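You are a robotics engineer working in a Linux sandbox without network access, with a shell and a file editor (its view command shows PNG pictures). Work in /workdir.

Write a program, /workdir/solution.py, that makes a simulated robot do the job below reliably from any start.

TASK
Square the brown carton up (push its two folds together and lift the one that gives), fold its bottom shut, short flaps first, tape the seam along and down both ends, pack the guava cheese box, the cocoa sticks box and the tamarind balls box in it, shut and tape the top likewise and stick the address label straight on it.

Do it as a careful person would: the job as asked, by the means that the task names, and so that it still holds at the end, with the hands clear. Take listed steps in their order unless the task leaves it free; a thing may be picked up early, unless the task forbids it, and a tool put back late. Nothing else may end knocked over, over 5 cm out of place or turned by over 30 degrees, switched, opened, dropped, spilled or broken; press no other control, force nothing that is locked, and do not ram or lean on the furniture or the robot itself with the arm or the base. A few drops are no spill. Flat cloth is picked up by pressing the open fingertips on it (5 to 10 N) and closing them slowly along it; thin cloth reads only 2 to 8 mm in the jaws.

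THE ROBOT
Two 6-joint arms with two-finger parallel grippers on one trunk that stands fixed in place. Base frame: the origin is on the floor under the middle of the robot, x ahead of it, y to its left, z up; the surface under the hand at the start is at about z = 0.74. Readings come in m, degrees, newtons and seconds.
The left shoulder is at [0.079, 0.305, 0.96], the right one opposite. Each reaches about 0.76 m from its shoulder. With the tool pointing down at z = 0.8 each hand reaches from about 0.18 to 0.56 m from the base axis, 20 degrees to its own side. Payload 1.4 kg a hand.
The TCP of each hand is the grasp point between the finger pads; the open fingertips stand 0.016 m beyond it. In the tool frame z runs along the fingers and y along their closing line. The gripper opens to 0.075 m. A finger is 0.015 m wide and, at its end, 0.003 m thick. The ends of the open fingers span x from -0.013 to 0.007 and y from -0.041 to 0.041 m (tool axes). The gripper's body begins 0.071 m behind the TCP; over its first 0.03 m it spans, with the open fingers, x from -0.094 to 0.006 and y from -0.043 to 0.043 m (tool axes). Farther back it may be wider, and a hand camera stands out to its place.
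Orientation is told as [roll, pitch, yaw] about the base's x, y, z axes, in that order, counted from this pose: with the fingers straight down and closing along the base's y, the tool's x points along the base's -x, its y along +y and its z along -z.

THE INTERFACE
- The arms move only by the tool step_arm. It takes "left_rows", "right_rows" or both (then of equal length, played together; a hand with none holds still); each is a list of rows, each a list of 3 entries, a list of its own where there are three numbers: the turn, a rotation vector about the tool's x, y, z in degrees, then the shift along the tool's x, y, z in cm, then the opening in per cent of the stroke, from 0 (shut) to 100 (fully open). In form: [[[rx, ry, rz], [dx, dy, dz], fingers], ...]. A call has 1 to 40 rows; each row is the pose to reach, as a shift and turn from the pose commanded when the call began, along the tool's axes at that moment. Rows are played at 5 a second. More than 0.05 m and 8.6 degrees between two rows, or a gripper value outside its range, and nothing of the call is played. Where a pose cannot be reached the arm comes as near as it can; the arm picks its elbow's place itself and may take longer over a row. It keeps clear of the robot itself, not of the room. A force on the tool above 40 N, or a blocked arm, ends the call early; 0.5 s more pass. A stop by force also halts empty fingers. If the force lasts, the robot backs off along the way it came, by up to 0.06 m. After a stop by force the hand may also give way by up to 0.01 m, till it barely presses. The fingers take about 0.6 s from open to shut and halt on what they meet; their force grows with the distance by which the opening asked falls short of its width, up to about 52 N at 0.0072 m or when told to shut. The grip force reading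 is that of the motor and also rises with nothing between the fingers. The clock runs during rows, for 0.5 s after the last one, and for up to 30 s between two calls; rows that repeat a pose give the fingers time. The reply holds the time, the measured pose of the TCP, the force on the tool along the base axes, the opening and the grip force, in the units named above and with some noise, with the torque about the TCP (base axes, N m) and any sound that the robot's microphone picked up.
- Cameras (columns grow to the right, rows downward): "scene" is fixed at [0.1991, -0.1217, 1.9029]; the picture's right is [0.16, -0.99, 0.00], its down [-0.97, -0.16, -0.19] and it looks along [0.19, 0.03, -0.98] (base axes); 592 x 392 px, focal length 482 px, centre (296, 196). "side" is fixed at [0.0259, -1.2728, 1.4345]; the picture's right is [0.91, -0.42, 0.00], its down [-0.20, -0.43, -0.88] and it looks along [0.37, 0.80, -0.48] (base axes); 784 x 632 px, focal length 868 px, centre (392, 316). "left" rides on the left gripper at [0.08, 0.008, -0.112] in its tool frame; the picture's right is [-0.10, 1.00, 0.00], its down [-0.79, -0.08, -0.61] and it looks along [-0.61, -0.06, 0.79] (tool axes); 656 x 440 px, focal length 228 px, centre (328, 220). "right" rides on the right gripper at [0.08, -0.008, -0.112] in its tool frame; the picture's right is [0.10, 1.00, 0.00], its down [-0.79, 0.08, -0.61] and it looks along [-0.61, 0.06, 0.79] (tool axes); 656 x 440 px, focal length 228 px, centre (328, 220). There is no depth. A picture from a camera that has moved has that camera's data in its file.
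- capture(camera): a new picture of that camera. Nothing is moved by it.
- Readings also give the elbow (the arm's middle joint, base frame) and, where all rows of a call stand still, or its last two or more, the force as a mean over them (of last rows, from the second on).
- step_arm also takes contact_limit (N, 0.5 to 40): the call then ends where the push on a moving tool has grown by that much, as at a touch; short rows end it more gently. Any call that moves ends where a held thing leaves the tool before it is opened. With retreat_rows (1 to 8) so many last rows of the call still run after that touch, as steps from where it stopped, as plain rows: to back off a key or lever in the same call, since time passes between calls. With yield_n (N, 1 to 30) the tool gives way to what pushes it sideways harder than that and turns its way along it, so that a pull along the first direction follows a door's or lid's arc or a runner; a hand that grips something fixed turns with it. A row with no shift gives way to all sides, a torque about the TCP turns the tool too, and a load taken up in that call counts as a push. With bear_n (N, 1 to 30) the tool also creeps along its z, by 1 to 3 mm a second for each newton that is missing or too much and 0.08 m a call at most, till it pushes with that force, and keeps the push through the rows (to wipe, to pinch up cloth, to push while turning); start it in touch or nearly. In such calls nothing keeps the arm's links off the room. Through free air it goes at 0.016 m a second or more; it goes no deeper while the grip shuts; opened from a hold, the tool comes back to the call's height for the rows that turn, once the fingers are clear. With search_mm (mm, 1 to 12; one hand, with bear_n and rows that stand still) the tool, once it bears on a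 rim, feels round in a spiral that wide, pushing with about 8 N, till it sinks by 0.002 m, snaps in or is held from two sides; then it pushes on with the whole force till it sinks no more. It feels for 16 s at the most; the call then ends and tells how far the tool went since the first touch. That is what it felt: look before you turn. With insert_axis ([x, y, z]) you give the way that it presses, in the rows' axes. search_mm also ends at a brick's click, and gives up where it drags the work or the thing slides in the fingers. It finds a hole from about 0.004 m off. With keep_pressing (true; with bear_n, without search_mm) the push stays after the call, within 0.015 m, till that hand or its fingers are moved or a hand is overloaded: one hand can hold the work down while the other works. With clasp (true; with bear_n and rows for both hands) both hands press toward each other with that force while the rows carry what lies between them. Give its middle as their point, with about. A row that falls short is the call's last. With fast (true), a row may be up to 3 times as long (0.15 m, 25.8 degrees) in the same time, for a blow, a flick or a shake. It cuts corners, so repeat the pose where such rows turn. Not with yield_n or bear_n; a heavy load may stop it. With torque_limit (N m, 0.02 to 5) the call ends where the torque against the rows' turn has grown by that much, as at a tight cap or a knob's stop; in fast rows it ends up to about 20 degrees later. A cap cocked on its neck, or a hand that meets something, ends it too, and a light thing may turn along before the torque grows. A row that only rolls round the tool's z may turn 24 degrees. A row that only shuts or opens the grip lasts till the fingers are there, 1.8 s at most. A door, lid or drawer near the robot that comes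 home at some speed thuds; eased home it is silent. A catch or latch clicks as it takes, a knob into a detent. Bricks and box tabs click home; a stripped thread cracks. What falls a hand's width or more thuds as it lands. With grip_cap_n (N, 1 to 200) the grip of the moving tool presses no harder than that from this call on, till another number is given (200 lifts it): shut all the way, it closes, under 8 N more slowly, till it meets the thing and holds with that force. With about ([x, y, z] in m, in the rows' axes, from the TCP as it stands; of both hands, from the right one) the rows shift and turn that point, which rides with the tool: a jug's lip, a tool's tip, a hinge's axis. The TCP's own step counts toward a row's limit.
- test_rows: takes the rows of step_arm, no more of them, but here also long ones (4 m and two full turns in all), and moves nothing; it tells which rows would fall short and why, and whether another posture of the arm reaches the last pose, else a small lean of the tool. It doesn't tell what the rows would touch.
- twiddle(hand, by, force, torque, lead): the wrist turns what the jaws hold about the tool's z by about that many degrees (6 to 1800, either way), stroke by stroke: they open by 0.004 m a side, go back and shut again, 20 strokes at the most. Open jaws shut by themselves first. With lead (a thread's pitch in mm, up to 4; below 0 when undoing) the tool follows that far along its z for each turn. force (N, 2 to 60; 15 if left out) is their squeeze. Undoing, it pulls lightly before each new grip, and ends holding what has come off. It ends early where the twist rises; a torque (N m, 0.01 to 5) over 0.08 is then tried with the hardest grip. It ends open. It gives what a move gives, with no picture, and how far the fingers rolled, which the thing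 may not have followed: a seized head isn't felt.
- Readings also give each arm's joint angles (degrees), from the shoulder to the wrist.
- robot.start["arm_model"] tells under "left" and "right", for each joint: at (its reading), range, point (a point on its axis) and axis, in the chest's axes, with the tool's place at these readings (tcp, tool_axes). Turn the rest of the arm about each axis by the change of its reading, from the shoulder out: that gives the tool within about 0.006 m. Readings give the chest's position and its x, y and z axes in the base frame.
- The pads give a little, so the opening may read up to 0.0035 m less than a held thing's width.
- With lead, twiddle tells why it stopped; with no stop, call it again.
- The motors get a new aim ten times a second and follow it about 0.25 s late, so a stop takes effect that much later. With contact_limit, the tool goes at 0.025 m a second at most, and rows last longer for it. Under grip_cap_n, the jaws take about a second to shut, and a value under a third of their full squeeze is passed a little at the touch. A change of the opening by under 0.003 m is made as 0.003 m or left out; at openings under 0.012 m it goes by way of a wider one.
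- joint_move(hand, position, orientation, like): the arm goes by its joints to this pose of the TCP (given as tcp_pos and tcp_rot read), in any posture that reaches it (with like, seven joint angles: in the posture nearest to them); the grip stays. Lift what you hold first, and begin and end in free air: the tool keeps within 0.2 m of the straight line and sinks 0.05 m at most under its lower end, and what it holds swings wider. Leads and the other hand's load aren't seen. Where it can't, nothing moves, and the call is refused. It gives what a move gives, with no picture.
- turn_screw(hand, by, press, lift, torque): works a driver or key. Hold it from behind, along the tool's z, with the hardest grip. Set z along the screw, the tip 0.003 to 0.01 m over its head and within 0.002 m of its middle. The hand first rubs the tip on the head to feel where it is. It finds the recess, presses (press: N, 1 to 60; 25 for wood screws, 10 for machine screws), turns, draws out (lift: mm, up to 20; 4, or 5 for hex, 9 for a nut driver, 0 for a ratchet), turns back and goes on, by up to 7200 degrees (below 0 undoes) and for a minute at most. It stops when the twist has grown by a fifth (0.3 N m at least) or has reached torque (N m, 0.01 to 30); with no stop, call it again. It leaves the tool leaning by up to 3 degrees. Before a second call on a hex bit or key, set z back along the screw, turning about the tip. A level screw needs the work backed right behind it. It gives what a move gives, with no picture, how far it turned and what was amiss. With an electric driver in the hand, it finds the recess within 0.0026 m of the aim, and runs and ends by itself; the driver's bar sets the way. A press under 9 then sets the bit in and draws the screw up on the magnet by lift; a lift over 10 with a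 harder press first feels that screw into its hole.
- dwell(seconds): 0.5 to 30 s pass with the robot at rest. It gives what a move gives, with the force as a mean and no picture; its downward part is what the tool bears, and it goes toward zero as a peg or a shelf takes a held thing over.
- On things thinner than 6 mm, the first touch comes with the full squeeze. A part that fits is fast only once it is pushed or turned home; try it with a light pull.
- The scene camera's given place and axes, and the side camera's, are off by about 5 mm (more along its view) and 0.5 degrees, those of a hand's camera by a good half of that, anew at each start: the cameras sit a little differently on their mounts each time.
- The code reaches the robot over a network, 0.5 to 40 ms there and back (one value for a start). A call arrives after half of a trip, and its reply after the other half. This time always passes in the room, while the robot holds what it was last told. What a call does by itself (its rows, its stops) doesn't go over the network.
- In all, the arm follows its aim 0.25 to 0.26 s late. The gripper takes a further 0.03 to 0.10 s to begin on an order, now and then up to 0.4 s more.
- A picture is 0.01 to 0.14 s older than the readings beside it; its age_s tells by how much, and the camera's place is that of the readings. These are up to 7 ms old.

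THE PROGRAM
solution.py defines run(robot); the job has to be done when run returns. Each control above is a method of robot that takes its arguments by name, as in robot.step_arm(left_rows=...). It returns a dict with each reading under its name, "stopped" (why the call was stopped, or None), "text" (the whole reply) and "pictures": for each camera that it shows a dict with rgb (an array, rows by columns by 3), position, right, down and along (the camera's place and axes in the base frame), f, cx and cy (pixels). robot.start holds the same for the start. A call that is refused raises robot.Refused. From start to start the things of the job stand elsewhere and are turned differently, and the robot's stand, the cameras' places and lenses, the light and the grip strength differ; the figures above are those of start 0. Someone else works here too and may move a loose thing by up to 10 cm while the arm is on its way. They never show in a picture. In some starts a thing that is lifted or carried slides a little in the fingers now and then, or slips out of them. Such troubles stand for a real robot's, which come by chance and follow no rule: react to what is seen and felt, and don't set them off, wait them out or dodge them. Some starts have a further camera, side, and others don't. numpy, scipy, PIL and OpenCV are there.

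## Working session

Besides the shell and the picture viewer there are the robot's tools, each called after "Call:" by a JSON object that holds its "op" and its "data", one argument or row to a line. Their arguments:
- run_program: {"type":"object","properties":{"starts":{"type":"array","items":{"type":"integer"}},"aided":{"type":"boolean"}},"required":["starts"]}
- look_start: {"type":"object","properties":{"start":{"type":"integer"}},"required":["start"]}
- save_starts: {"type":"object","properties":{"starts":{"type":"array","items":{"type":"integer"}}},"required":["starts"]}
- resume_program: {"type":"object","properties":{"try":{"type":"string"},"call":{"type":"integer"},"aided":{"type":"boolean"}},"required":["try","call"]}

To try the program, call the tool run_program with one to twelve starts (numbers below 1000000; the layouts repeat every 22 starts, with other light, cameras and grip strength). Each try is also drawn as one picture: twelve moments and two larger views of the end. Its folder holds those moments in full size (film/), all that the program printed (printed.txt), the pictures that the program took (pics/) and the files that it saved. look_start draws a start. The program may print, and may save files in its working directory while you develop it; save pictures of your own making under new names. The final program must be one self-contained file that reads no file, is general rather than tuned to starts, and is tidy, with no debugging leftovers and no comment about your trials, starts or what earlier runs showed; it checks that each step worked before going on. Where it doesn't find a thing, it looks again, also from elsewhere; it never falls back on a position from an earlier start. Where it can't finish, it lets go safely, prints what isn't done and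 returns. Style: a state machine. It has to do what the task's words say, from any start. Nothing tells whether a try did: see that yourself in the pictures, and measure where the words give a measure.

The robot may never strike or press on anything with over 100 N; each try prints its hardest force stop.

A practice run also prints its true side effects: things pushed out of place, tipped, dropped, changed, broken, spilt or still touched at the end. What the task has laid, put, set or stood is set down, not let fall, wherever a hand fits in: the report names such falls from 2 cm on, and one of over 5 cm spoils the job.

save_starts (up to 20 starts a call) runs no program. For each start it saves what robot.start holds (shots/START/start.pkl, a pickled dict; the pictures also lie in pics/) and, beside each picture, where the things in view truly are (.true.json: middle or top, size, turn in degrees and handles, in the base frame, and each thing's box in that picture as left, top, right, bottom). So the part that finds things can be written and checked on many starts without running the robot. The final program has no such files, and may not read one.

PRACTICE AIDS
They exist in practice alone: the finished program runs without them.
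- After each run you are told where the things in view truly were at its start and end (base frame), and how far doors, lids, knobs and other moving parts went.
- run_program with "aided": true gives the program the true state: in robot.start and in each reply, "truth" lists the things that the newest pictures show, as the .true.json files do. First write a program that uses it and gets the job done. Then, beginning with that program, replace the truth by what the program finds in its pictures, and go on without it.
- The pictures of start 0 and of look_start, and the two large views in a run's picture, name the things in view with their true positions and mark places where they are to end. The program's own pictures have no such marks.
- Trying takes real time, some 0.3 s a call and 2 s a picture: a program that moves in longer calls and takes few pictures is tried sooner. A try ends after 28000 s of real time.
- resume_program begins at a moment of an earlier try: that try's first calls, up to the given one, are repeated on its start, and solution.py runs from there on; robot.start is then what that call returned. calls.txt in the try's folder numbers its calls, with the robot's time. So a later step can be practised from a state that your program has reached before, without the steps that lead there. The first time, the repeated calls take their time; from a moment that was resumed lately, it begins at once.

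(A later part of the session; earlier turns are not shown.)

```bash
cd /workdir; cat parts/h_job.py | sed -n 1,420p
```

```text
# ------------------------------------------------------------------------------ the job

class Job(Skills):
    """The states of the job. Each looks at how things stand, and does what is left to do."""

    def __init__(self, robot):
        super().__init__(robot)
        self.bench = self.squaring_place = None
        self.turning_spot = self.zones = None
        self.packed = []

    def run(self, state=0):
        """Go through the states. One that fails is entered again, till its patience is used up."""
        setbacks = collections.Counter()
        while state < len(STATES) and setbacks[state] < PATIENCE:
            name, step = STATES[state]
            try:
                step(self)
                state += 1
            except Moved:
                setbacks[state] += 1
                if self.right.load:
                    self.recover()
            except Trouble as trouble:
                print(f'While trying to {name}: {trouble}.')
                setbacks[state] += 3
                self.recover()
        self.recover()
        print('Not done: ' + '; '.join(name for name, _ in STATES[state:]) if STATES[state:] else 'Done.')

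    # -------------------------------------------------------------------------- getting ready

    def survey(self):
        """Find all things, and calibrate the arms and the cameras on them."""
        rig, world = self.rig, self.world
        self.park(*rig.arms)
        views = [rig.look(rig.scene)]
        world.find_table(views)
        for thing in world.things:
            world.locate(thing, views)
        for arm in rig.arms:
            for pose in self.survey_poses(arm):
                rig.travel(arm, pose)
                views.append(rig.look(arm))
            self.park(arm)
        fingers = [fingertip_term([view for view in views if view.owner is arm]) for arm in rig.arms]
        if self.carton.on_table or world.locate(self.carton, views):
            world.calibrate(views, [self.carton], (30, 20, 12), fingers)
            for reaches in ((20, 14, 10, 7, 5), (10, 7, 5)):
                world.calibrate(views, [thing for thing in world.things if thing.on_table], reaches, fingers)
                world.orient_flat_carton(views)
        missing = [thing for thing in world.things if not world.locate(thing, views)]
        if missing or not world.locate_label(views):
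            raise Trouble(f'the {(missing + [self.label])[0].name} is not to be seen')
        world.calibrate(views, world.things + [self.label], (6, 4, 3, 2, 2), fingers)
        world.find_table(views)
        for arm in rig.arms:
            arm.goal = arm.pose
        self.gun.home = self.gun.x.copy()

    def survey_poses(self, arm, count=10):
        """Poses well above the table, in postures that differ as much as they can."""
        obstacles = self.world.obstacles(floor=TABLE + 0.08)
        sights = [self.carton, self.carton, self.gun if arm is self.right else self.world.feeder]
        targets = [thing.pose.p for thing in sights if thing.on_table] or [BEST_BENCH]
        poses = (viewpoint(RANDOM.choice(targets), aim(*RANDOM.uniform((-110, 15, -150), (110, 90, 150))),
                           RANDOM.uniform(0.25, 0.42)) for _ in range(4000))
        poses = list(itertools.islice((pose for pose in poses if self.rig.ease(arm, [pose], obstacles) > 25), 60))
        q = np.array([arm.joints(pose) for pose in [arm.goal] + poses])
        distances, chosen, tour = norm(q[:, None] - q), [0], [0]
        for _ in range(count):
            chosen.append(distances[chosen].min(0).argmax())
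        while set(chosen) - set(tour):
            tour.append(min(set(chosen) - set(tour), key=lambda k: distances[tour[-1], k]))
        return [poses[k - 1] for k in tour[1:]]

    def lay_out(self):
        """Choose where to square the carton and where to work on it, clear of what has to stay."""
        rig, world, carton = self.rig, self.world, self.carton
        standing = world.obstacles([carton, self.gun, *world.boxes], floor=TABLE - 0.1)
        box = lattice((-0.11, -0.1, 0), (0.11, 0.1, 0.15))
        outside = fold_grip(2).moved((0.02, 0, 0.004))
        swing = [outside, outside.backed(0.04), fold_grip(70), fold_grip(140)]

        def places(turns):
            options = itertools.product(grid(BEST_BENCH - (0.03, 0.04, 0), 0.07, 0.11, 0.01), turns)
            options = sorted(options, key=lambda option: norm(np.r_[option[0] - BEST_BENCH, option[1] / 400]))
            return (Pose(spot, rz(BENCH_YAW + turn)) for spot, turn in options)

        def room(place, points):
            return min(1000 * standing.gap(placed(place, points)) - 12, 1000 * world.depth_on_top(place.p) - 90)

        def squaring_ease(place):
            return least(lambda: room(place, lattice((-0.235, -0.125, 0), (0.25, 0.125, 0.07))),
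                         lambda: self.fold_stop(place, standing)[1] - 4,
                         lambda: rig.ease(self.right, [place @ pose for pose in swing], standing, 0),
                         lambda: 1000 * world.depth_on_top(place @ outside.p) - 20,
                         lambda: self.plan_haul(Carton.made_up(place, Carton.FRONT), [None], [self.bench], standing)[1])

        self.bench = choose(places([0]), lambda place: min(room(place, box), 1000 * place.p[0] - 390), 'find room to work')
        self.squaring_place = choose(places([-3, -7, -11, -15, -19]), squaring_ease, 'find room to square the carton')
        goal = self.flat_goal.p
        self.turning_spot = choose(
            by_distance(grid(goal, 0.14, 0.14, 0.02), goal),
            lambda spot: min(min(1000 * standing.gap(placed(pose, FLAT_SHEET)), 1000 * world.depth_on_top(pose.p) - 60)
                             for pose in self.sliding_path(spot)[1:]), 'turn the flat carton', 25)
        self.zones = [self.bench @ block((-0.2, -0.16, 0), (0.25, 0.4, 0.2)),
                      self.squaring_place @ block((-0.18, -0.15, 0), (0.28, 0.15, 0.2))]
        hand = self.right.balls(self.right.joints(self.squaring_place @ outside), 0)[12:]
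        self.zones += [block(ball[:3] - ball[3] - 0.006, ball[:3] + ball[3] + 0.006) for ball in hand]

    @property
    def flat_goal(self):
        return self.squaring_place @ Pose((Carton.WIDTH / 2, 0, 0))

    def sliding_path(self, spot):
        """The flat carton's poses on its way: to a spot, round on it, and on to its goal."""
        start, goal = self.carton.pose, self.flat_goal
        corners = [start, Pose(spot, start.R), Pose(spot, goal.R), goal]
        if norm(start.turn_to(goal)) < 10:
            corners = [start, goal]
        return [start] + [a.toward(b, share) for a, b in zip(corners, corners[1:]) for share in np.linspace(0.2, 1, 5)]

    def make_room(self):
        """Move the boxes and the tape gun out of the carton's way."""
        gun = self.gun
        zones = self.zones + [pose @ block((-0.21, -0.155, 0), (0.21, 0.155, 0.1))
                              for pose in self.sliding_path(self.turning_spot)[1:]]
        self.keep_clear(zones)
        if Solids(zones).gap(placed(gun.pose, gun.balls)) < -0.005:
            self.move_gun(zones)

    def keep_clear(self, zones=None):
        """Move the boxes that lie where the carton or the hands have to go."""
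        zones = (zones or self.zones) + [self.bench @ END_ROOM]
        self.take_stock()
        for box in sorted(self.world.boxes, key=lambda box: box.x[0]):
            if box.on_table and Solids(zones).gap(placed(box.pose, box.balls)) < -0.008:
                self.set_aside(box, zones)

    def gun_ease(self, place):
        """How easily the tape gun can be taken up from a place."""
        pose = place @ Gun.GRIP
        return least(lambda: self.right.slack(pose), lambda: self.rig.ease(
            self.right, column(pose), self.world.obstacles(but=[self.gun]), Gun.jaws))

    def move_gun(self, zones):
        """Slide the gun to a free place; if it can be done, to one from which it can be taken up."""
        gun = self.gun
        places = self.free_places(gun, zones, grid(gun.x, 0.14, 0.2, 0.02), gun.x[2] + np.arange(0, 66, 5), 0.015, -0.04)
        places = sorted(places, key=lambda place: (-(min(self.gun_ease(place), 9) // 3),
                                                   norm(np.r_[place.p - gun.pose.p, gun.pose.turn_to(place) / 600])))
        self.slide_gun(places)
        raise Moved('the tape gun has been slid aside')

    def slide_carton(self):
        """Slide and turn the flat carton, stroke by stroke, to where it is to be squared."""
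        for _ in range(16):
            turn = self.carton.pose.turn_to(self.flat_goal)[2]
            spot, tolerance = (self.turning_spot, 0.04) if abs(turn) > 6 else (self.flat_goal.p, 0.012)
            if norm(self.carton.pose.p - spot) > tolerance:
                self.drag_carton(spot)
            elif abs(turn) > 6:
                self.nudge(turn)
            else:
                return
        raise Trouble('the flat carton does not come to its place')

    def drag_carton(self, spot):
        """Drag the flat carton under two fingertips to a spot."""
        rig, carton, arm = self.rig, self.carton, self.right
        obstacles = self.world.obstacles(but=[carton])

        def way(shift):
            middle = arm.upright((carton.pose.p + spot) / 2 + (shift, 0, 0.009))
            return [middle.moved(half * (spot - carton.pose.p)) for half in (-0.5, 0.5)]

        shift = choose((0, -0.03, 0.03, -0.06, 0.06, -0.09, 0.09), lambda shift: rig.ease(arm, way(shift), obstacles),
                       'drag the carton')
        carton.shear(2)
        self.drag(carton, arm, lambda: way(shift), FULL_OPENING, 6)

    def nudge(self, turn):
        """Turn the flat carton by a part of an angle, pushing at its edge next to a corner."""
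        rig, carton = self.rig, self.carton
        obstacles, standing = (self.world.obstacles([carton], floor) for floor in (TABLE - 0.01, TABLE - 0.1))

        def stroke(arm, point, inward, angle):
            pivot = Pose(np.cross(UP, inward) * 0.11 ** 2 / np.cross(point, inward)[2])
            places = [carton.pose @ pivot.turned(rz(share * angle)) @ pivot.inverse() for share in np.linspace(0, 1, 5)]
            tips = [places[0] @ (point - 0.028 * inward)] + [place @ (point - 0.002 * inward) for place in places]
            return places, [arm.upright(tip + 0.002 * UP) for tip in tips]

        def ease(option):
            places, way = stroke(*option)
            return min(rig.ease(option[0], way + [way[0].raised(HOVER), way[-1].raised(HOVER)], obstacles, 0),
                       1000 * self.world.depth_on_top(places[-1].p) - 50,
                       *[1000 * standing.gap(placed(place, FLAT_SHEET)) for place in places[1:]])

        sense = np.sign(turn)
        pushes = [(arm, end * np.array(point), end * np.array(inward)) for arm in rig.arms[::-1] for end in (1, -1)
                  for point, inward in (((0.145, -0.122 * sense, 0), (0, sense, 0)), ((0.177, 0.095 * sense, 0), (-1, 0, 0)))]
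        pushes.sort(key=lambda push: norm(stroke(*push, 20 * sense)[0][-1].p - self.turning_spot))
        option = choose([(*push, sense * min(abs(turn), most)) for most in (35, 20, 10) for push in pushes],
                        ease, 'turn the flat carton', 12)
        arm = option[0]
        self.park(rig.other(arm))
        self.approach(carton, {arm: stroke(*option)[1][0].raised(HOVER)}, 0)
        places, way = stroke(*option)
        self.close_in({arm: [way[0].raised(0.012)] + way})
        rig.move(arm, way[-1].raised(HOVER))
        carton.put(places[-1])
        self.find(carton, arm)

    # -------------------------------------------------------------------------- the carton

    def square(self):
        """Open the carton, and bend it as far past square as it then springs back."""
        carton = self.carton
        self.keep_clear()
        for jaws in (0.005, 0.008, 0.003) * 3:
            if carton.handled:
                self.measure_corner()
                if carton.corner < SQUARE:
                    self.bring_back()
            if carton.corner >= SQUARE:
                return
            if carton.corner < NEARLY_FLAT:
                self.slide_carton()
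            self.push_folds(jaws if carton.corner < NEARLY_FLAT else 0.022)
        raise Trouble('the carton does not stay square')

    def bring_back(self):
        """Bring the lying carton back to where it is squared; one that has hardly opened is pressed flat."""
        carton, left = self.carton, self.left
        way = (carton.base.inverse() @ self.squaring_place.p)[0]
        if carton.corner < NEARLY_FLAT:
            self.drag_carton(self.flat_goal.p)
        elif way > 0.03:
            stop = self.stop_fold({}, 0).moved(way * carton.base.R[:, 0])
            self.rig.move(left, stop, stop.backed(0.05), speed=0.05)
            carton.put(carton.pose @ Pose((way, 0, 0)))
            self.look_over()

    def stop_fold(self, other_hand, jaws):
        """Set the left fingertips down behind the fold, while the other hand may wait at a pose."""
        carton, left = self.carton, self.left
        stop = self.fold_stop(carton.base, self.world.obstacles([carton], TABLE - 0.1))[0]
        if not stop:
            raise Trouble('the left hand does not reach the fold')
        self.approach(carton, {left: (carton.base @ stop).backed(0.01).raised(0.04), **other_hand}, {left: 0, self.right: jaws})
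        self.touch_down(left, carton.base @ stop)
        return carton.base @ stop

    def fold_stop(self, base, obstacles):
        """The left hand's pose behind the fold that stays on the table, in the base's frame; and its ease."""
        stops = [tip_at((-Carton.LENGTH / 2 - 0.007, 0, 0.0015), aim(azimuth, 55, -90)) for azimuth in (0, 8, 16, 24)]
        return best_of(stops, lambda stop: self.rig.ease(self.left, [base @ stop], obstacles, 0), 12)

    def push_folds(self, jaws, bend=137):
        """Push the two folds together, lift the one that gives and swing it over to an angle.

        The flat carton gives only to a push between its two layers: the lower finger slides on the
        table, and the jaws stand so far open that the upper one meets that gap. A fold that has
        risen already is taken between the two fingertips.
        """
        rig, carton, left, right = self.rig, self.carton, self.left, self.right
        start = carton.corner
        flat = start < NEARLY_FLAT

        def fold(corner):
            return carton.base @ fold_grip(corner).moved((0, 0, 0.003) if flat else (-0.006, 0, 0.002))

        def pushed(corner, effort):
            push, down = (effort * np.interp(corner, FOLD_FORCES[0], forces) for forces in FOLD_FORCES[1:])
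            return {left: stop.pressing(0.9 * push * outward - 6 * UP),
                    right: fold(corner).pressing(-push * outward - down * UP)}

        def swing(first, last, arms=rig.arms, effort=1):
            corners = np.linspace(first, last, 8)
            rig.move_together({arm: [pushed(corner, effort)[arm] for corner in corners] for arm in arms}, 0.04)
            return norm(left.pose @ TIP - right.pose @ TIP)

        def gives():
            edge = carton.base @ fold_grip(2)
            edge = edge.raised(self.touch_down(right, edge.moved(0.014 * outward)) - 0.002)
            rig.move_together({left: [stop.pressing(5 * outward - 5 * UP)], right: [edge.pressing(-6 * outward - 3 * UP)]}, 0.03)
            span = swing(2, 2, effort=0.6)
            swing(10, 15, effort=1.15)
            return span - swing(20, 45) > 0.012

        def give_up(corner):
            rig.move(right, *map(fold, np.linspace(corner, 12, 8)), fold(12).moved(0.045 * outward), speed=0.05)
            rig.move_together({arm: [arm.goal.raised(0), arm.goal.backed(0.02).raised(0.02)] for arm in rig.arms})

        stop = self.stop_fold({right: fold(start).backed(0.05)}, jaws)
        outward, carton.handled = carton.base.R[:, 0], True
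        if not flat:
            self.close_in({right: [fold(start).backed(0.025), fold(start)]})
        elif not gives():
            return give_up(45)
        swing(45 if flat else start, 94)
        if right.lag[2] > 0.007:
            return give_up(94)
        rig.move(left, stop, stop.backed(0.02))
        carton.shear(94)
        self.park(left)
        swing(94, 112, [right])
        if right.lag[2] > 0.007:
            return give_up(112)
        swing(112, bend, [right])
        rig.call('dwell', seconds=CREASING_TIME)
        rig.move(right, *[fold(corner).pressing(-down * UP) for corner, down in np.linspace((bend, 4), (92, 0), 6)],
                 fold(88).backed(0.06), speed=0.06)
        carton.shear(88)

    def measure_corner(self):
        """See at what angle the walls of the lying carton have come to rest."""
        rig, world, carton = self.rig, self.world, self.carton
        for arm in rig.arms:
            self.face(arm, carton.base.p + 0.07 * UP)
        views = [rig.look(owner) for owner in (rig.scene, *rig.arms)]
        evidence, believed = world.evidence(carton, views), carton.x

        def match(corner):
            carton.x = believed.copy()
            carton.shear(corner)
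            carton.sigma[3] = 15
            world.locate(carton, views)
            world.fit_shape(views)
            return outline_match(evidence) - 0.4

        corner = best_of((carton.corner, *range(92, 0, -15)), match, 0.25)[0]
        if corner is None:
            carton.x, carton.handled = believed, True
            raise Trouble('the carton cannot be made out')
        match(corner)

    def carry(self, beds, places):
        """Carry the carton by a flap to one of these places, to lie on one of these walls or to stand."""
        rig, carton = self.rig, self.carton
        plan = self.plan_haul(carton, beds, places)[0]
        if not plan:
            raise Trouble('there is no way to carry the carton')
        place, lift, haul = plan
        arm, after, body = haul.arm, haul.pinch.carton.at(place), carton.middle.inverse() @ haul.start
        helper = rig.other(arm)
        self.park(helper)
        self.approach(carton, {arm: haul.way_in()[0]}, Pinch.JAWS)
        haul.start = carton.middle @ body
        ready, taken = haul.way_in()[1:]
        if haul.pinch.by_end:
            self.wedge_in(arm, ready, taken)
        else:
            self.close_in({arm: [ready, taken]})
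        self.pinch(arm)
        self.unbrace(helper)
        rig.move(arm, *[frame @ haul.pinch.pose for frame in haul.flight(after.middle, lift)])
        down, clear = haul.way_out(after.middle)
        rig.move(arm, down, speed=0.04)
        carton.x, carton.bed = after.x, after.bed
        if haul.pinch.by_end:
            self.brace(helper, [down, clear])
        rig.grip(arm, 0.014 if haul.pinch.by_end else Pinch.JAWS)
        rig.move(arm, clear)
        self.unbrace(helper)
        if carton.bed is None:
            carton.name_sides(BENCH_YAW)
        self.look_over()

    def centre(self, slack=0.012):
        """Set the standing carton on the bench, unless it stands there."""
        if not self.carton.pose.is_near(self.bench, slack, 250 * slack):
            self.carry([None], [self.bench, self.bench.turned(rz(180))])

    def tumble(self, *beds):
        """Give the carton a quarter turn, on to one of these walls or to stand."""
        turns = sorted(range(0, 360, 15), key=lambda turn: abs(nearest(turn, 0)))
        self.carry(beds, [self.bench @ Pose((0, -back, 0), rz(turn)) for back in (0, 0.03, 0.06) for turn in turns])

    def push_into_reach(self):
        """Push the lying carton away along an arc, till a hand has room to take its upper flap."""
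        rig, carton, arm = self.rig, self.carton, self.right
        obstacles = self.world.obstacles([carton], TABLE - 0.1)

        def places(length, radius):
            pivot = Pose((radius, 0, 0))
            return [carton.pose @ pivot.turned(rz(-math.degrees(arc / radius))) @ pivot.inverse()
                    for arc in np.linspace(0, length, 5)]

        def way(length, radius):
            fingers = tip_at((-0.1 ** 2 / radius, -0.135, 0.132), aim(90, 88))
            return [carton.pose @ fingers.moved((0, -0.02, 0))] + [place @ fingers for place in places(length, radius)]

        def ease(arc):
            return least(lambda: min(1000 * obstacles.gap(placed(place, carton.balls)) for place in places(*arc)[2:]) - 5,
                         lambda: rig.ease(arm, way(*arc), obstacles),
                         lambda: self.plan_haul(carton.at(places(*arc)[-2]), [None], [self.bench])[1])

        arc = choose(itertools.product((0.02, 0.035, 0.05, 0.07, 0.1), (0.2, 0.13, 0.4, 2)), ease, 'get at the carton', 5)
        self.park(self.left)
        self.approach(carton, {arm: way(*arc)[0].raised(0.035)}, FULL_OPENING)
        poses = way(*arc)
        self.close_in({arm: poses + [poses[-2].raised(0.03)]})
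        carton.put(places(*arc)[-1])
        self.look_over()

    def stand_up(self):
        carton = self.carton
        self.keep_clear()
        if carton.bed == carton.FRONT and self.plan_haul(carton, [None], [self.bench])[1] < 2:
            self.push_into_reach()
            raise Moved('the carton has been pushed into reach')
        if carton.bed is not None:
            self.tumble(None)
        self.centre()

    def lay_on_end(self):
        self.keep_clear()
        if self.carton.bed is None:
```

```bash
cd /workdir; cat parts/h_job.py | sed -n 420,800p
```

```text
        if self.carton.bed is None:
            self.tumble(Carton.LEFT, Carton.RIGHT)

    # -------------------------------------------------------------------------- the flaps

    def fold_flaps(self):
        """Fold the short flaps in, and the long ones over them till they hold them down."""
        carton = self.carton
        self.keep_clear()
        if carton.upper[::2].min() < 60 or self.measure_long_flaps().max() < 12:
            carton.upper[::2] = np.minimum(carton.upper[::2], 45)
            self.centre(0.025)
            self.fold_short_flaps()
        self.fold_long_flaps()
        if self.measure_long_flaps().min() < 33:
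            raise Trouble('the flaps do not stay folded')

    def measure_long_flaps(self):
        """See at what angles the long flaps have come to rest."""
        carton, views = self.carton, self.look_over()
        evidence = self.world.evidence(carton, views)

        def fits(k, angle):
            carton.upper[k] = angle
            return outline_match(evidence)

        for k in (carton.FRONT, carton.BACK) * 2:
            carton.upper[k] = max(range(0, 49, 4), key=functools.partial(fits, k))
        self.world.fit_shape(views)
        return carton.upper[1::2]

    def fold_short_flaps(self):
        """Push both short flaps in at once, and lay the right hand's slanted edge across both."""
        rig, carton, left, right = self.rig, self.carton, self.left, self.right

        def push(arm, angle):
            flap = carton.flap(1 - arm.side, angle)
            axes = carton.pose.R @ (aim(10, 36) if arm is left else aim(180, 52, 180))
            pose = tip_at(flap @ (-0.006, 0, 0.052), axes)
            return pose.pressing(np.interp(angle, (0, 10, 100), (0, 2, 4.5)) * flap.R[:, 0])

        self.approach(carton, {arm: push(arm, -35) for arm in rig.arms}, 0)
        self.close_in({arm: [push(arm, angle) for angle in (-15, 0, 10, 24)] for arm in rig.arms}, 0.015)
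        rig.move_together({arm: [push(arm, angle) for angle in np.linspace(32, 94 - 4 * arm.side, 8)] for arm in rig.arms}, 0.04)
        across = tip_at(carton.rim @ (-0.05, -0.021, 0.001), right.goal.R)
        rig.move(right, right.goal.raised(0.04), across.raised(0.06), across.raised(0.04), across.pressing(-4 * UP, SLANT), speed=0.07)
        rig.move_together({left: [push(left, 70)], right: [across.pressing(-9 * UP, (TIP + SLANT) / 2)]}, 0.04)
        rig.move(left, left.goal.backed(0.07))
        carton.upper[::2] = 88

    def fold_long_flaps(self):
        """Fold the long flaps flat, and let them spring back.

        A push slides the carton unless the other hand holds it. So the left hand takes the far flap
        by its end and turns it halfway, the right pushes the near one down, and the left opens
        and bears down on both.
        """
        rig, carton, left, right = self.rig, self.carton, self.left, self.right
        obstacles, first = self.world.obstacles(but=[carton]), carton.upper[carton.BACK]
        first *= first > 8

        def hold(dip, angle, turn=0, jaws=carton.CARD):
            axes = carton.flap(carton.BACK, angle - turn).R @ rx(270 - dip - turn / 6) @ rz(90)
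            return tip_at(carton.flap(carton.BACK, angle) @ (-0.002, -0.08, 0.047), axes, FINGER_EDGE + (0, jaws / 2, 0))

        def bearing(angle, *rest, pull=0):
            pose, (down, lever) = hold(dip, angle, *rest), (np.interp(angle, CREASE[0], row) for row in CREASE[1:])
            return pose.pressing(carton.pose.R @ (0, -pull, -down), pose.inverse() @ carton.flap(carton.BACK, 90) @ (0, -0.07, lever))

        def push(azimuth, angle, force=0):
            flap = carton.flap(carton.FRONT, angle)
            pose = tip_at(flap @ (-0.003, 0.015, 0.054), carton.pose.R @ aim(azimuth, 55), (0.004, 0, 0.016))
            return pose.pressing(force * flap.R[:, 0])

        def ease(dip):
            turns = ((first, 0), (20, 0), (40, 0), (60, 0), (58, 18), (64, 32), (78, 62), (90, 90))
            return rig.ease(left, [hold(dip, first).backed(0.055)] + [hold(dip, *turn) for turn in turns], obstacles, FLAP_JAWS)

        dip = choose(range(8, 39, 3), ease, 'take the far flap', 2)
        azimuth = choose((150, 135, 165, 120), lambda azimuth: rig.ease(right, [push(azimuth, -30), push(azimuth, 90)],
                                                                        obstacles, 0), 'push the near flap')
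        rig.travel(left, hold(dip, first).backed(0.055), FLAP_JAWS)
        planned = carton.pose
        self.find(carton, left)
        if not carton.pose.is_near(planned, 0.03, 15):
            raise Trouble('the carton has slipped away')
        self.close_in({left: [hold(dip, first).backed(0.04), hold(dip, first)]})
        self.pinch(left)
        rig.move(left, *map(bearing, np.linspace(first, 40, 8)), speed=0.04)
        if right.goal.wrench.any():
            rig.move(right, right.goal.raised(0.02), right.goal.raised(0.1))
        rig.move(left, bearing(50), bearing(60), speed=0.04)
        carton.upper[carton.BACK] = 60
        rig.travel(right, push(azimuth, -30), 0)
        self.close_in({right: [push(azimuth, -15), push(azimuth, 0), push(azimuth, 10, 3)]}, 0.03)
        force = 5
        for angle in (17, 24, 31, 39, 47, 56, 65, 74, 83, 92, 92):
            rig.move_together({left: [bearing(np.clip(90 - angle, 50, 60), pull=0.7 * force * cos_sin(angle)[0])],
                               right: [push(azimuth, angle, force)]}, 0.04)
            force += np.clip(200 * (right.lag - left.lag) @ carton.flap(carton.FRONT, angle).R[:, 0], -1.5, 1.5) + 0.3
        left.jaws = carton.CARD
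        rig.move(left, bearing(52, 4, FLAP_JAWS / 2, pull=1.5), bearing(58, 18, FLAP_JAWS, pull=2.5), speed=0.02, jaws=FLAP_JAWS)
        rig.move(left, *[bearing(angle, turn, FLAP_JAWS, pull=pull)
                         for angle, turn, pull in np.linspace((64, 32, 2.5), (92, 92, 1), 4)], speed=0.04)
        rig.move_together({left: [hold(dip + (92 - angle) / 6, angle, angle, FLAP_JAWS) for angle in (75, 60, 45)],
                           right: [push(azimuth, angle) for angle in (75, 60, 45)]}, 0.04)
        rig.move_together({arm: [arm.goal.backed(0.04).raised(0.03)] for arm in rig.arms})
        carton.upper[1::2] = 43

    # -------------------------------------------------------------------------- the tape

    def tape(self):
        """Tape the seam in one strip: up the right wall, along the top and down the left wall."""
        rig, carton, left, right = self.rig, self.carton, self.left, self.right
        self.put_gun_down()
        if self.gun_ease(self.gun.pose) < 3:
            self.move_gun(self.zones[:1])
        self.take(right, self.gun, Gun.GRIP)
        strip = Strip(rig, carton)
        rig.move(right, right.goal.raised(HOVER))

        def flatten(height):
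            return tip_at(carton.rim @ (-0.07, 0, height), carton.pose.R @ aim(0, 32), FINGER_EDGE)

        rig.travel(right, strip.gun_at(strip.UP_WALL[0] + (0.05, 0, 0)))
        self.approach(carton, {left: flatten(0.06).backed(0.07)}, 0.07)
        if strip.seat.follow() > 8:
            raise Moved('the tape gun has turned in the jaws')
        self.close_in({left: [flatten(0.065), flatten(0.04)]})
        rig.move(left, flatten(0.025).pressing(-8 * UP), flatten(0.002).pressing(-21 * UP), speed=0.04, jaws=0.03)
        rig.move(right, strip.gun_at(strip.UP_WALL[0] + (0.015, 0, 0)))
        strip.roll(strip.UP_WALL, 2)
        strip.round_corner(strip.UP_WALL, strip.FIRST_HALF)
        strip.roll(strip.FIRST_HALF, 8)
        rig.move(left, flatten(0.002), flatten(0.04))
        carton.upper[:] = 90
        self.park(left)
        strip.roll(strip.SECOND_HALF, 14)
        strip.round_corner(strip.SECOND_HALF, strip.down_wall)
        self.brace(left, [right.goal] + [strip.gun_at(place, strip.PUSH) for place in strip.down_wall],
                   offsets=(-0.01, -0.04, -0.07, 0.04))
        strip.roll(strip.down_wall, 18)
        rig.move(right, strip.gun_at(strip.down_wall[1] - (0.015, 0, 0)))
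        self.unbrace(left)
        strip.cut()

    def put_gun_down(self):
        if self.right.load:
            self.put_down(self.right, self.gun.pose)
            self.find(self.gun, self.right)

    def put_gun_back(self):
        gun = self.gun
        self.put_gun_down()
        home = Pose((*gun.home[:2], TABLE), rz(gun.home[2]))
        if not gun.pose.is_near(home, 0.025, 12):
            self.slide_gun([home.toward(gun.pose, share) for share in (0, 0.1, 0.2)])
            raise Moved('the tape gun has been slid back')

    # -------------------------------------------------------------------------- the boxes

    def packing_grip(self, box, place, obstacles):
        """The grip by which the right hand can take a box from a place to pack it; and its ease."""
        return best_of(map(box.end_grip, (0, 180)), lambda grip: self.rig.ease(
            self.right, column(place @ grip), obstacles, box.jaws))

    def set_aside(self, box, zones):
        """Move a box to a free place; if it can be done, to one well inside the table from which it can be packed."""
        standing = self.carton if self.carton.bed is None else Carton.made_up(self.bench, None)
        obstacles = self.world.obstacles([box, self.carton], also=[standing])
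        spots = by_distance(grid((0.35, 0.0), 0.2, 0.46, 0.02), HANDOVER)
        places = list(self.free_places(box, zones, spots, range(-90, 270, 30)))
        handy = (place for place in places if self.packing_grip(box, place, obstacles)[1] >= 8)

        def risk(place):
            return np.digitize(self.world.depth_on_top(place @ box.parts).min(), (0.04, 0.03, 0.02))

        self.carry_box(box, sorted(itertools.islice(handy, 300), key=risk), sorted(places, key=risk))

    def pack(self):
        """Put the handiest box in the carton: the first two at its ends, the third between them."""
        rig, world, carton, arm = self.rig, self.world, self.carton, self.right
        if any(self.note_if_packed(box) for box in world.boxes if box.on_table and box.handled):
            return
        self.take_stock()
        end = (1, -1, 0)[len(self.packed)]
        grips = {box: self.packing_grip(box, box.pose, world.obstacles([box])) for box in world.boxes if box not in self.packed}
        box = min(grips, key=lambda box: (grips[box][1] < 2) * norm(box.pose.p - HANDOVER))
        grip, ease = grips[box]

        def way(last_lean):
            near, far = 0.036 * end, (0.0805 - box.size[1] / 2) * end
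            return [tip_at(carton.rim @ (x, -0.034, z), carton.pose.R @ ry(-6 * end) @ aim(90, 90 - lean))
                    for x, z, lean in ((near, 0.125, 12), (near, 0.1, 10), (near, -0.007, 5), (far, -0.04, last_lean),
                                       (far, -0.06, last_lean))]

        if ease < 2:
            self.set_aside(box, carton.bulk())
            raise Moved(f'the {box.name} has been brought within reach')
        self.park(self.left)
        self.take(arm, box, grip, BOX_GRIP)
        rig.move(arm, arm.goal.raised(HOVER))
        lean = choose((0, 3, 6), lambda lean: min(map(arm.slack, way(lean))), 'reach into the carton', 3)
        self.approach(carton, {arm: way(lean)[0]}, 0)
        poses = way(lean)
        self.close_in({arm: poses[1:]})
        arm.load, box.on_table = None, True
        rig.grip(arm, box.size[1] + 0.01)
        rig.move(arm, *poses[-2::-1])
        if not self.note_if_packed(box):
            raise Trouble(f'the {box.name} is not to be seen in the carton')

    def note_if_packed(self, box):
        """Look into the carton for a box, from one place after another."""
        def views():
            yield self.rig.look(self.right)
            self.park(self.right)
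            yield self.rig.look(self.rig.scene)
            self.face(self.right, self.carton.rim.p, (75, 65), (0.3, 0.26))
            yield self.rig.look(self.right)

        if any(self.world.shows_packed(box, view) for view in views()):
            box.on_table, self.carton.filled = False, True
            self.packed.append(box)
        return box in self.packed

    # -------------------------------------------------------------------------- the label

    def take_label(self):
        """Pinch the label's free end and peel it off; first drag the carton aside if it is in the way."""
        rig, world, carton, label, arm = self.rig, self.world, self.carton, self.label, self.left
        aside = self.bench.R[:, 0]

        def way_in(tilt, grip):
            pose = label.pose @ label.stance @ label.tipped(tilt, -0.015) @ grip
            return [pose.backed(0.04), pose.backed(0.03), pose.backed(label.FREE * (cos_sin(tilt)[0] - 1)), pose]

        def jaws(tilt):
            return 0.02 + 2 * label.FREE * cos_sin(tilt)[1]

        def way_out(pose):
            return [pose.backed(0.03).raised(0.03), pose.backed(0.03).raised(0.07)]

        def ease(option):
            (shift, tilt), slant, roll = option
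            moved, grip = carton.at(carton.pose.moved(shift * aside)), label.grip(slant, roll)
            obstacles = world.obstacles([label, carton], also=[moved])
            return (1 if shift else 2.5) * least(
                lambda: rig.ease(arm, way_in(tilt, grip), obstacles, jaws(tilt)),
                lambda: min(map(arm.slack, way_out(way_in(tilt, grip)[-1]))),
                lambda: rig.ease(arm, [moved.rim @ LABEL_PLACE @ LABEL_LAYING @ grip], obstacles, 0.015),
                lambda: 1000 * world.obstacles([carton], TABLE - 0.1).gap(placed(moved.pose, moved.balls)) + 50 * (not shift))

        def drag():
            first = self.right.upright(carton.rim @ (0.03, 0, 0))
            return [first, first.moved((shift + 0.01) * aside)]

        plans = sorted(itertools.product((0, 0.05, 0.1, 0.14), (18, 26, 34, 42)), key=lambda plan: plan[1] + 80 * plan[0])
        self.park(self.right)
        self.face(arm, world.feeder.pose @ label.SEAT @ label.stance.p, distances=(0.22, 0.28))
        if not world.locate_label(self.find(world.feeder, arm)):
            raise Trouble('the label is not on its feeder')
        (shift, tilt), slant, roll = choose(itertools.product(plans, (0, 10, -10, 20, -20, 30), (-90, 90)),
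                                            ease, 'take the label', 7)
        if shift:
            self.drag(carton, self.right, drag, BRACE_JAWS, 9)
            raise Moved('the carton has been dragged aside')
        grip = label.grip(slant, roll)
        ready, *way, taken = way_in(tilt, grip)
        self.approach(world.feeder, {arm: ready}, jaws(tilt))
        self.close_in({arm: way}, 0.03)
        rig.move(arm, taken, speed=0.006, jaws=0.014)
        rig.grip(arm, 0)
        arm.load, arm.grip, label.on_table = label, grip, False
        rig.move(arm, *way_out(taken), speed=0.04)

    def lay_label(self):
        """Fetch the label, lay its far end on the carton, hold it there and let go."""
        rig, world, carton, left, right = self.rig, self.world, self.carton, self.left, self.right
        if not left.load:
            if not self.label.on_table and any(world.see_label(carton.rim @ LABEL_PLACE, view) for view in self.look_over()):
                return
            self.take_label()
        self.approach(carton, {left: (carton.rim @ LABEL_PLACE @ LABEL_LAYING @ left.grip).raised(0.04),
                               right: self.dab(0.03, 0)[0].raised(HOVER)}, 0)
        held = world.see_label(left.pose @ left.grip.inverse(), rig.look(right))
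        if not held:
            left.load = None
            raise Trouble('the label is not in the hand')
        pose = carton.rim @ LABEL_PLACE @ LABEL_LAYING @ held.inverse() @ left.pose
        self.close_in({left: [pose.raised(0.025), pose]}, 0.03)
        self.close_in({right: self.dab(0.03, 0)}, 0.03)
        left.load = None
        rig.grip(left, 0.015)
        rig.move(left, pose.backed(0.05), speed=0.04)
        if not world.see_label(carton.rim @ LABEL_PLACE, rig.look(right)):
            rig.grip(left, 0)
            left.load = self.label
            raise Trouble('the label has not stayed on the carton')

    def dab(self, x, y):
        """The right hand's way down on to a point of the label."""
        pose = self.right.upright(self.carton.rim @ LABEL_PLACE @ (x, y, 0))
        return [pose.raised(0.012), pose.raised(-0.002).pressing(-8 * UP)]

    def press_label(self):
        rig, carton, arm = self.rig, self.carton, self.right
        self.park(self.left)
        rig.move(arm, arm.goal.raised(0.04))
        self.approach(carton, {arm: self.dab(0.03, 0)[0].raised(0.03)}, 0)
        for spot in itertools.product((0.03, 0, -0.03), (0, 0.02, -0.02)):
            rig.move(arm, arm.goal.raised(0.015), *self.dab(*spot), speed=0.04)
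        rig.move(arm, arm.goal.raised(HOVER))
        seen = self.world.see_label(carton.rim @ LABEL_PLACE, rig.look(arm))
        if not seen or not seen.is_near(carton.rim @ LABEL_PLACE, 0.02, 8):
            raise Trouble('the label is not seen straight on the carton')

    def look_over(self):
        for arm in self.rig.arms:
            self.face(arm, self.carton.rim.p)
        views = self.find(self.carton, *self.rig.arms)
        self.world.fit_shape(views)
        return views


PATIENCE = 12
CREASING_TIME = 8
NEARLY_FLAT, SQUARE = 10, 87
BEST_BENCH = np.array([0.425, -0.11, TABLE])
BENCH_YAW = -90
END_ROOM = block((0, -0.15, 0), (0.33, 0.15, 0.2))
SLANT = np.array([-0.094, 0, -0.05])
FINGER_EDGE = np.array([0.007, 0, 0.016])
FLAP_JAWS = 0.04
CREASE = ((0, 10, 48, 90), (0, 1.5, 7.5, 12), (0.07, 0.07, 0.037, 0.047))
LABEL_PLACE = Pose((0, -0.035, Carton.CARD / 2))
LABEL_LAYING = Label.tipped(21, 0.035)
HANDOVER = np.array([0.33, 0.09, TABLE])
FLAT_SHEET = lattice((-0.178, -0.122, 0), (0.178, 0.122, 0))
FOLD_FORCES = ((2, 15, 30, 45, 65, 94, 115, 137), (15, 15, 12, 8, 6, 3.5, 0.5, 0), (0, 1, 2, 3, 5, 10, 9, 9))


def fold_grip(corner):
    """The pose that pushes at the free fold, in the frame of the wall on the table."""
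    c, s = cos_sin(corner)
    return tip_at((Carton.LENGTH / 2 + Carton.WIDTH * c, 0, Carton.WIDTH * s - 0.0034), aim(180, 45, 90))


STATES = [('survey the table', Job.survey),
          ('lay out the work', Job.lay_out),
          ('make room', Job.make_room),
          ('slide the flat carton into reach', Job.slide_carton),
          ('square the carton up', Job.square),
          ('stand it on its top', Job.stand_up),
          ('fold the bottom shut', Job.fold_flaps),
          ('tape the bottom', Job.tape),
          ('put the tape gun down', Job.put_gun_down),
          ('lay the carton on its end', Job.lay_on_end),
          ('stand it on its bottom', Job.stand_up),
          ('pack the first box', Job.pack),
          ('pack the second box', Job.pack),
          ('pack the third box', Job.pack),
          ('fold the top shut', Job.fold_flaps),
          ('tape the top', Job.tape),
          ('put the tape gun back', Job.put_gun_back),
          ('lay the label on', Job.lay_label),
          ('press the label down', Job.press_label)]


def run(robot):
    Job(robot).run()
```

```bash
cd /workdir; ls runs | tail -15; grep -n -i "snap\|rip" runs/139_*74*/calls.txt | grep -v -i grip | head -60; ls runs/139_*74*
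```

```text
136_start52
137_start33
138_start35
139_start44
139_start45
139_start46
139_start47
139_start48
139_start49
139_start50
139_start51
139_start53
139_start55
139_start57
139_start74
calls.txt
film
film.png
im
log.txt
pics
printed.txt
solution.py
st
```

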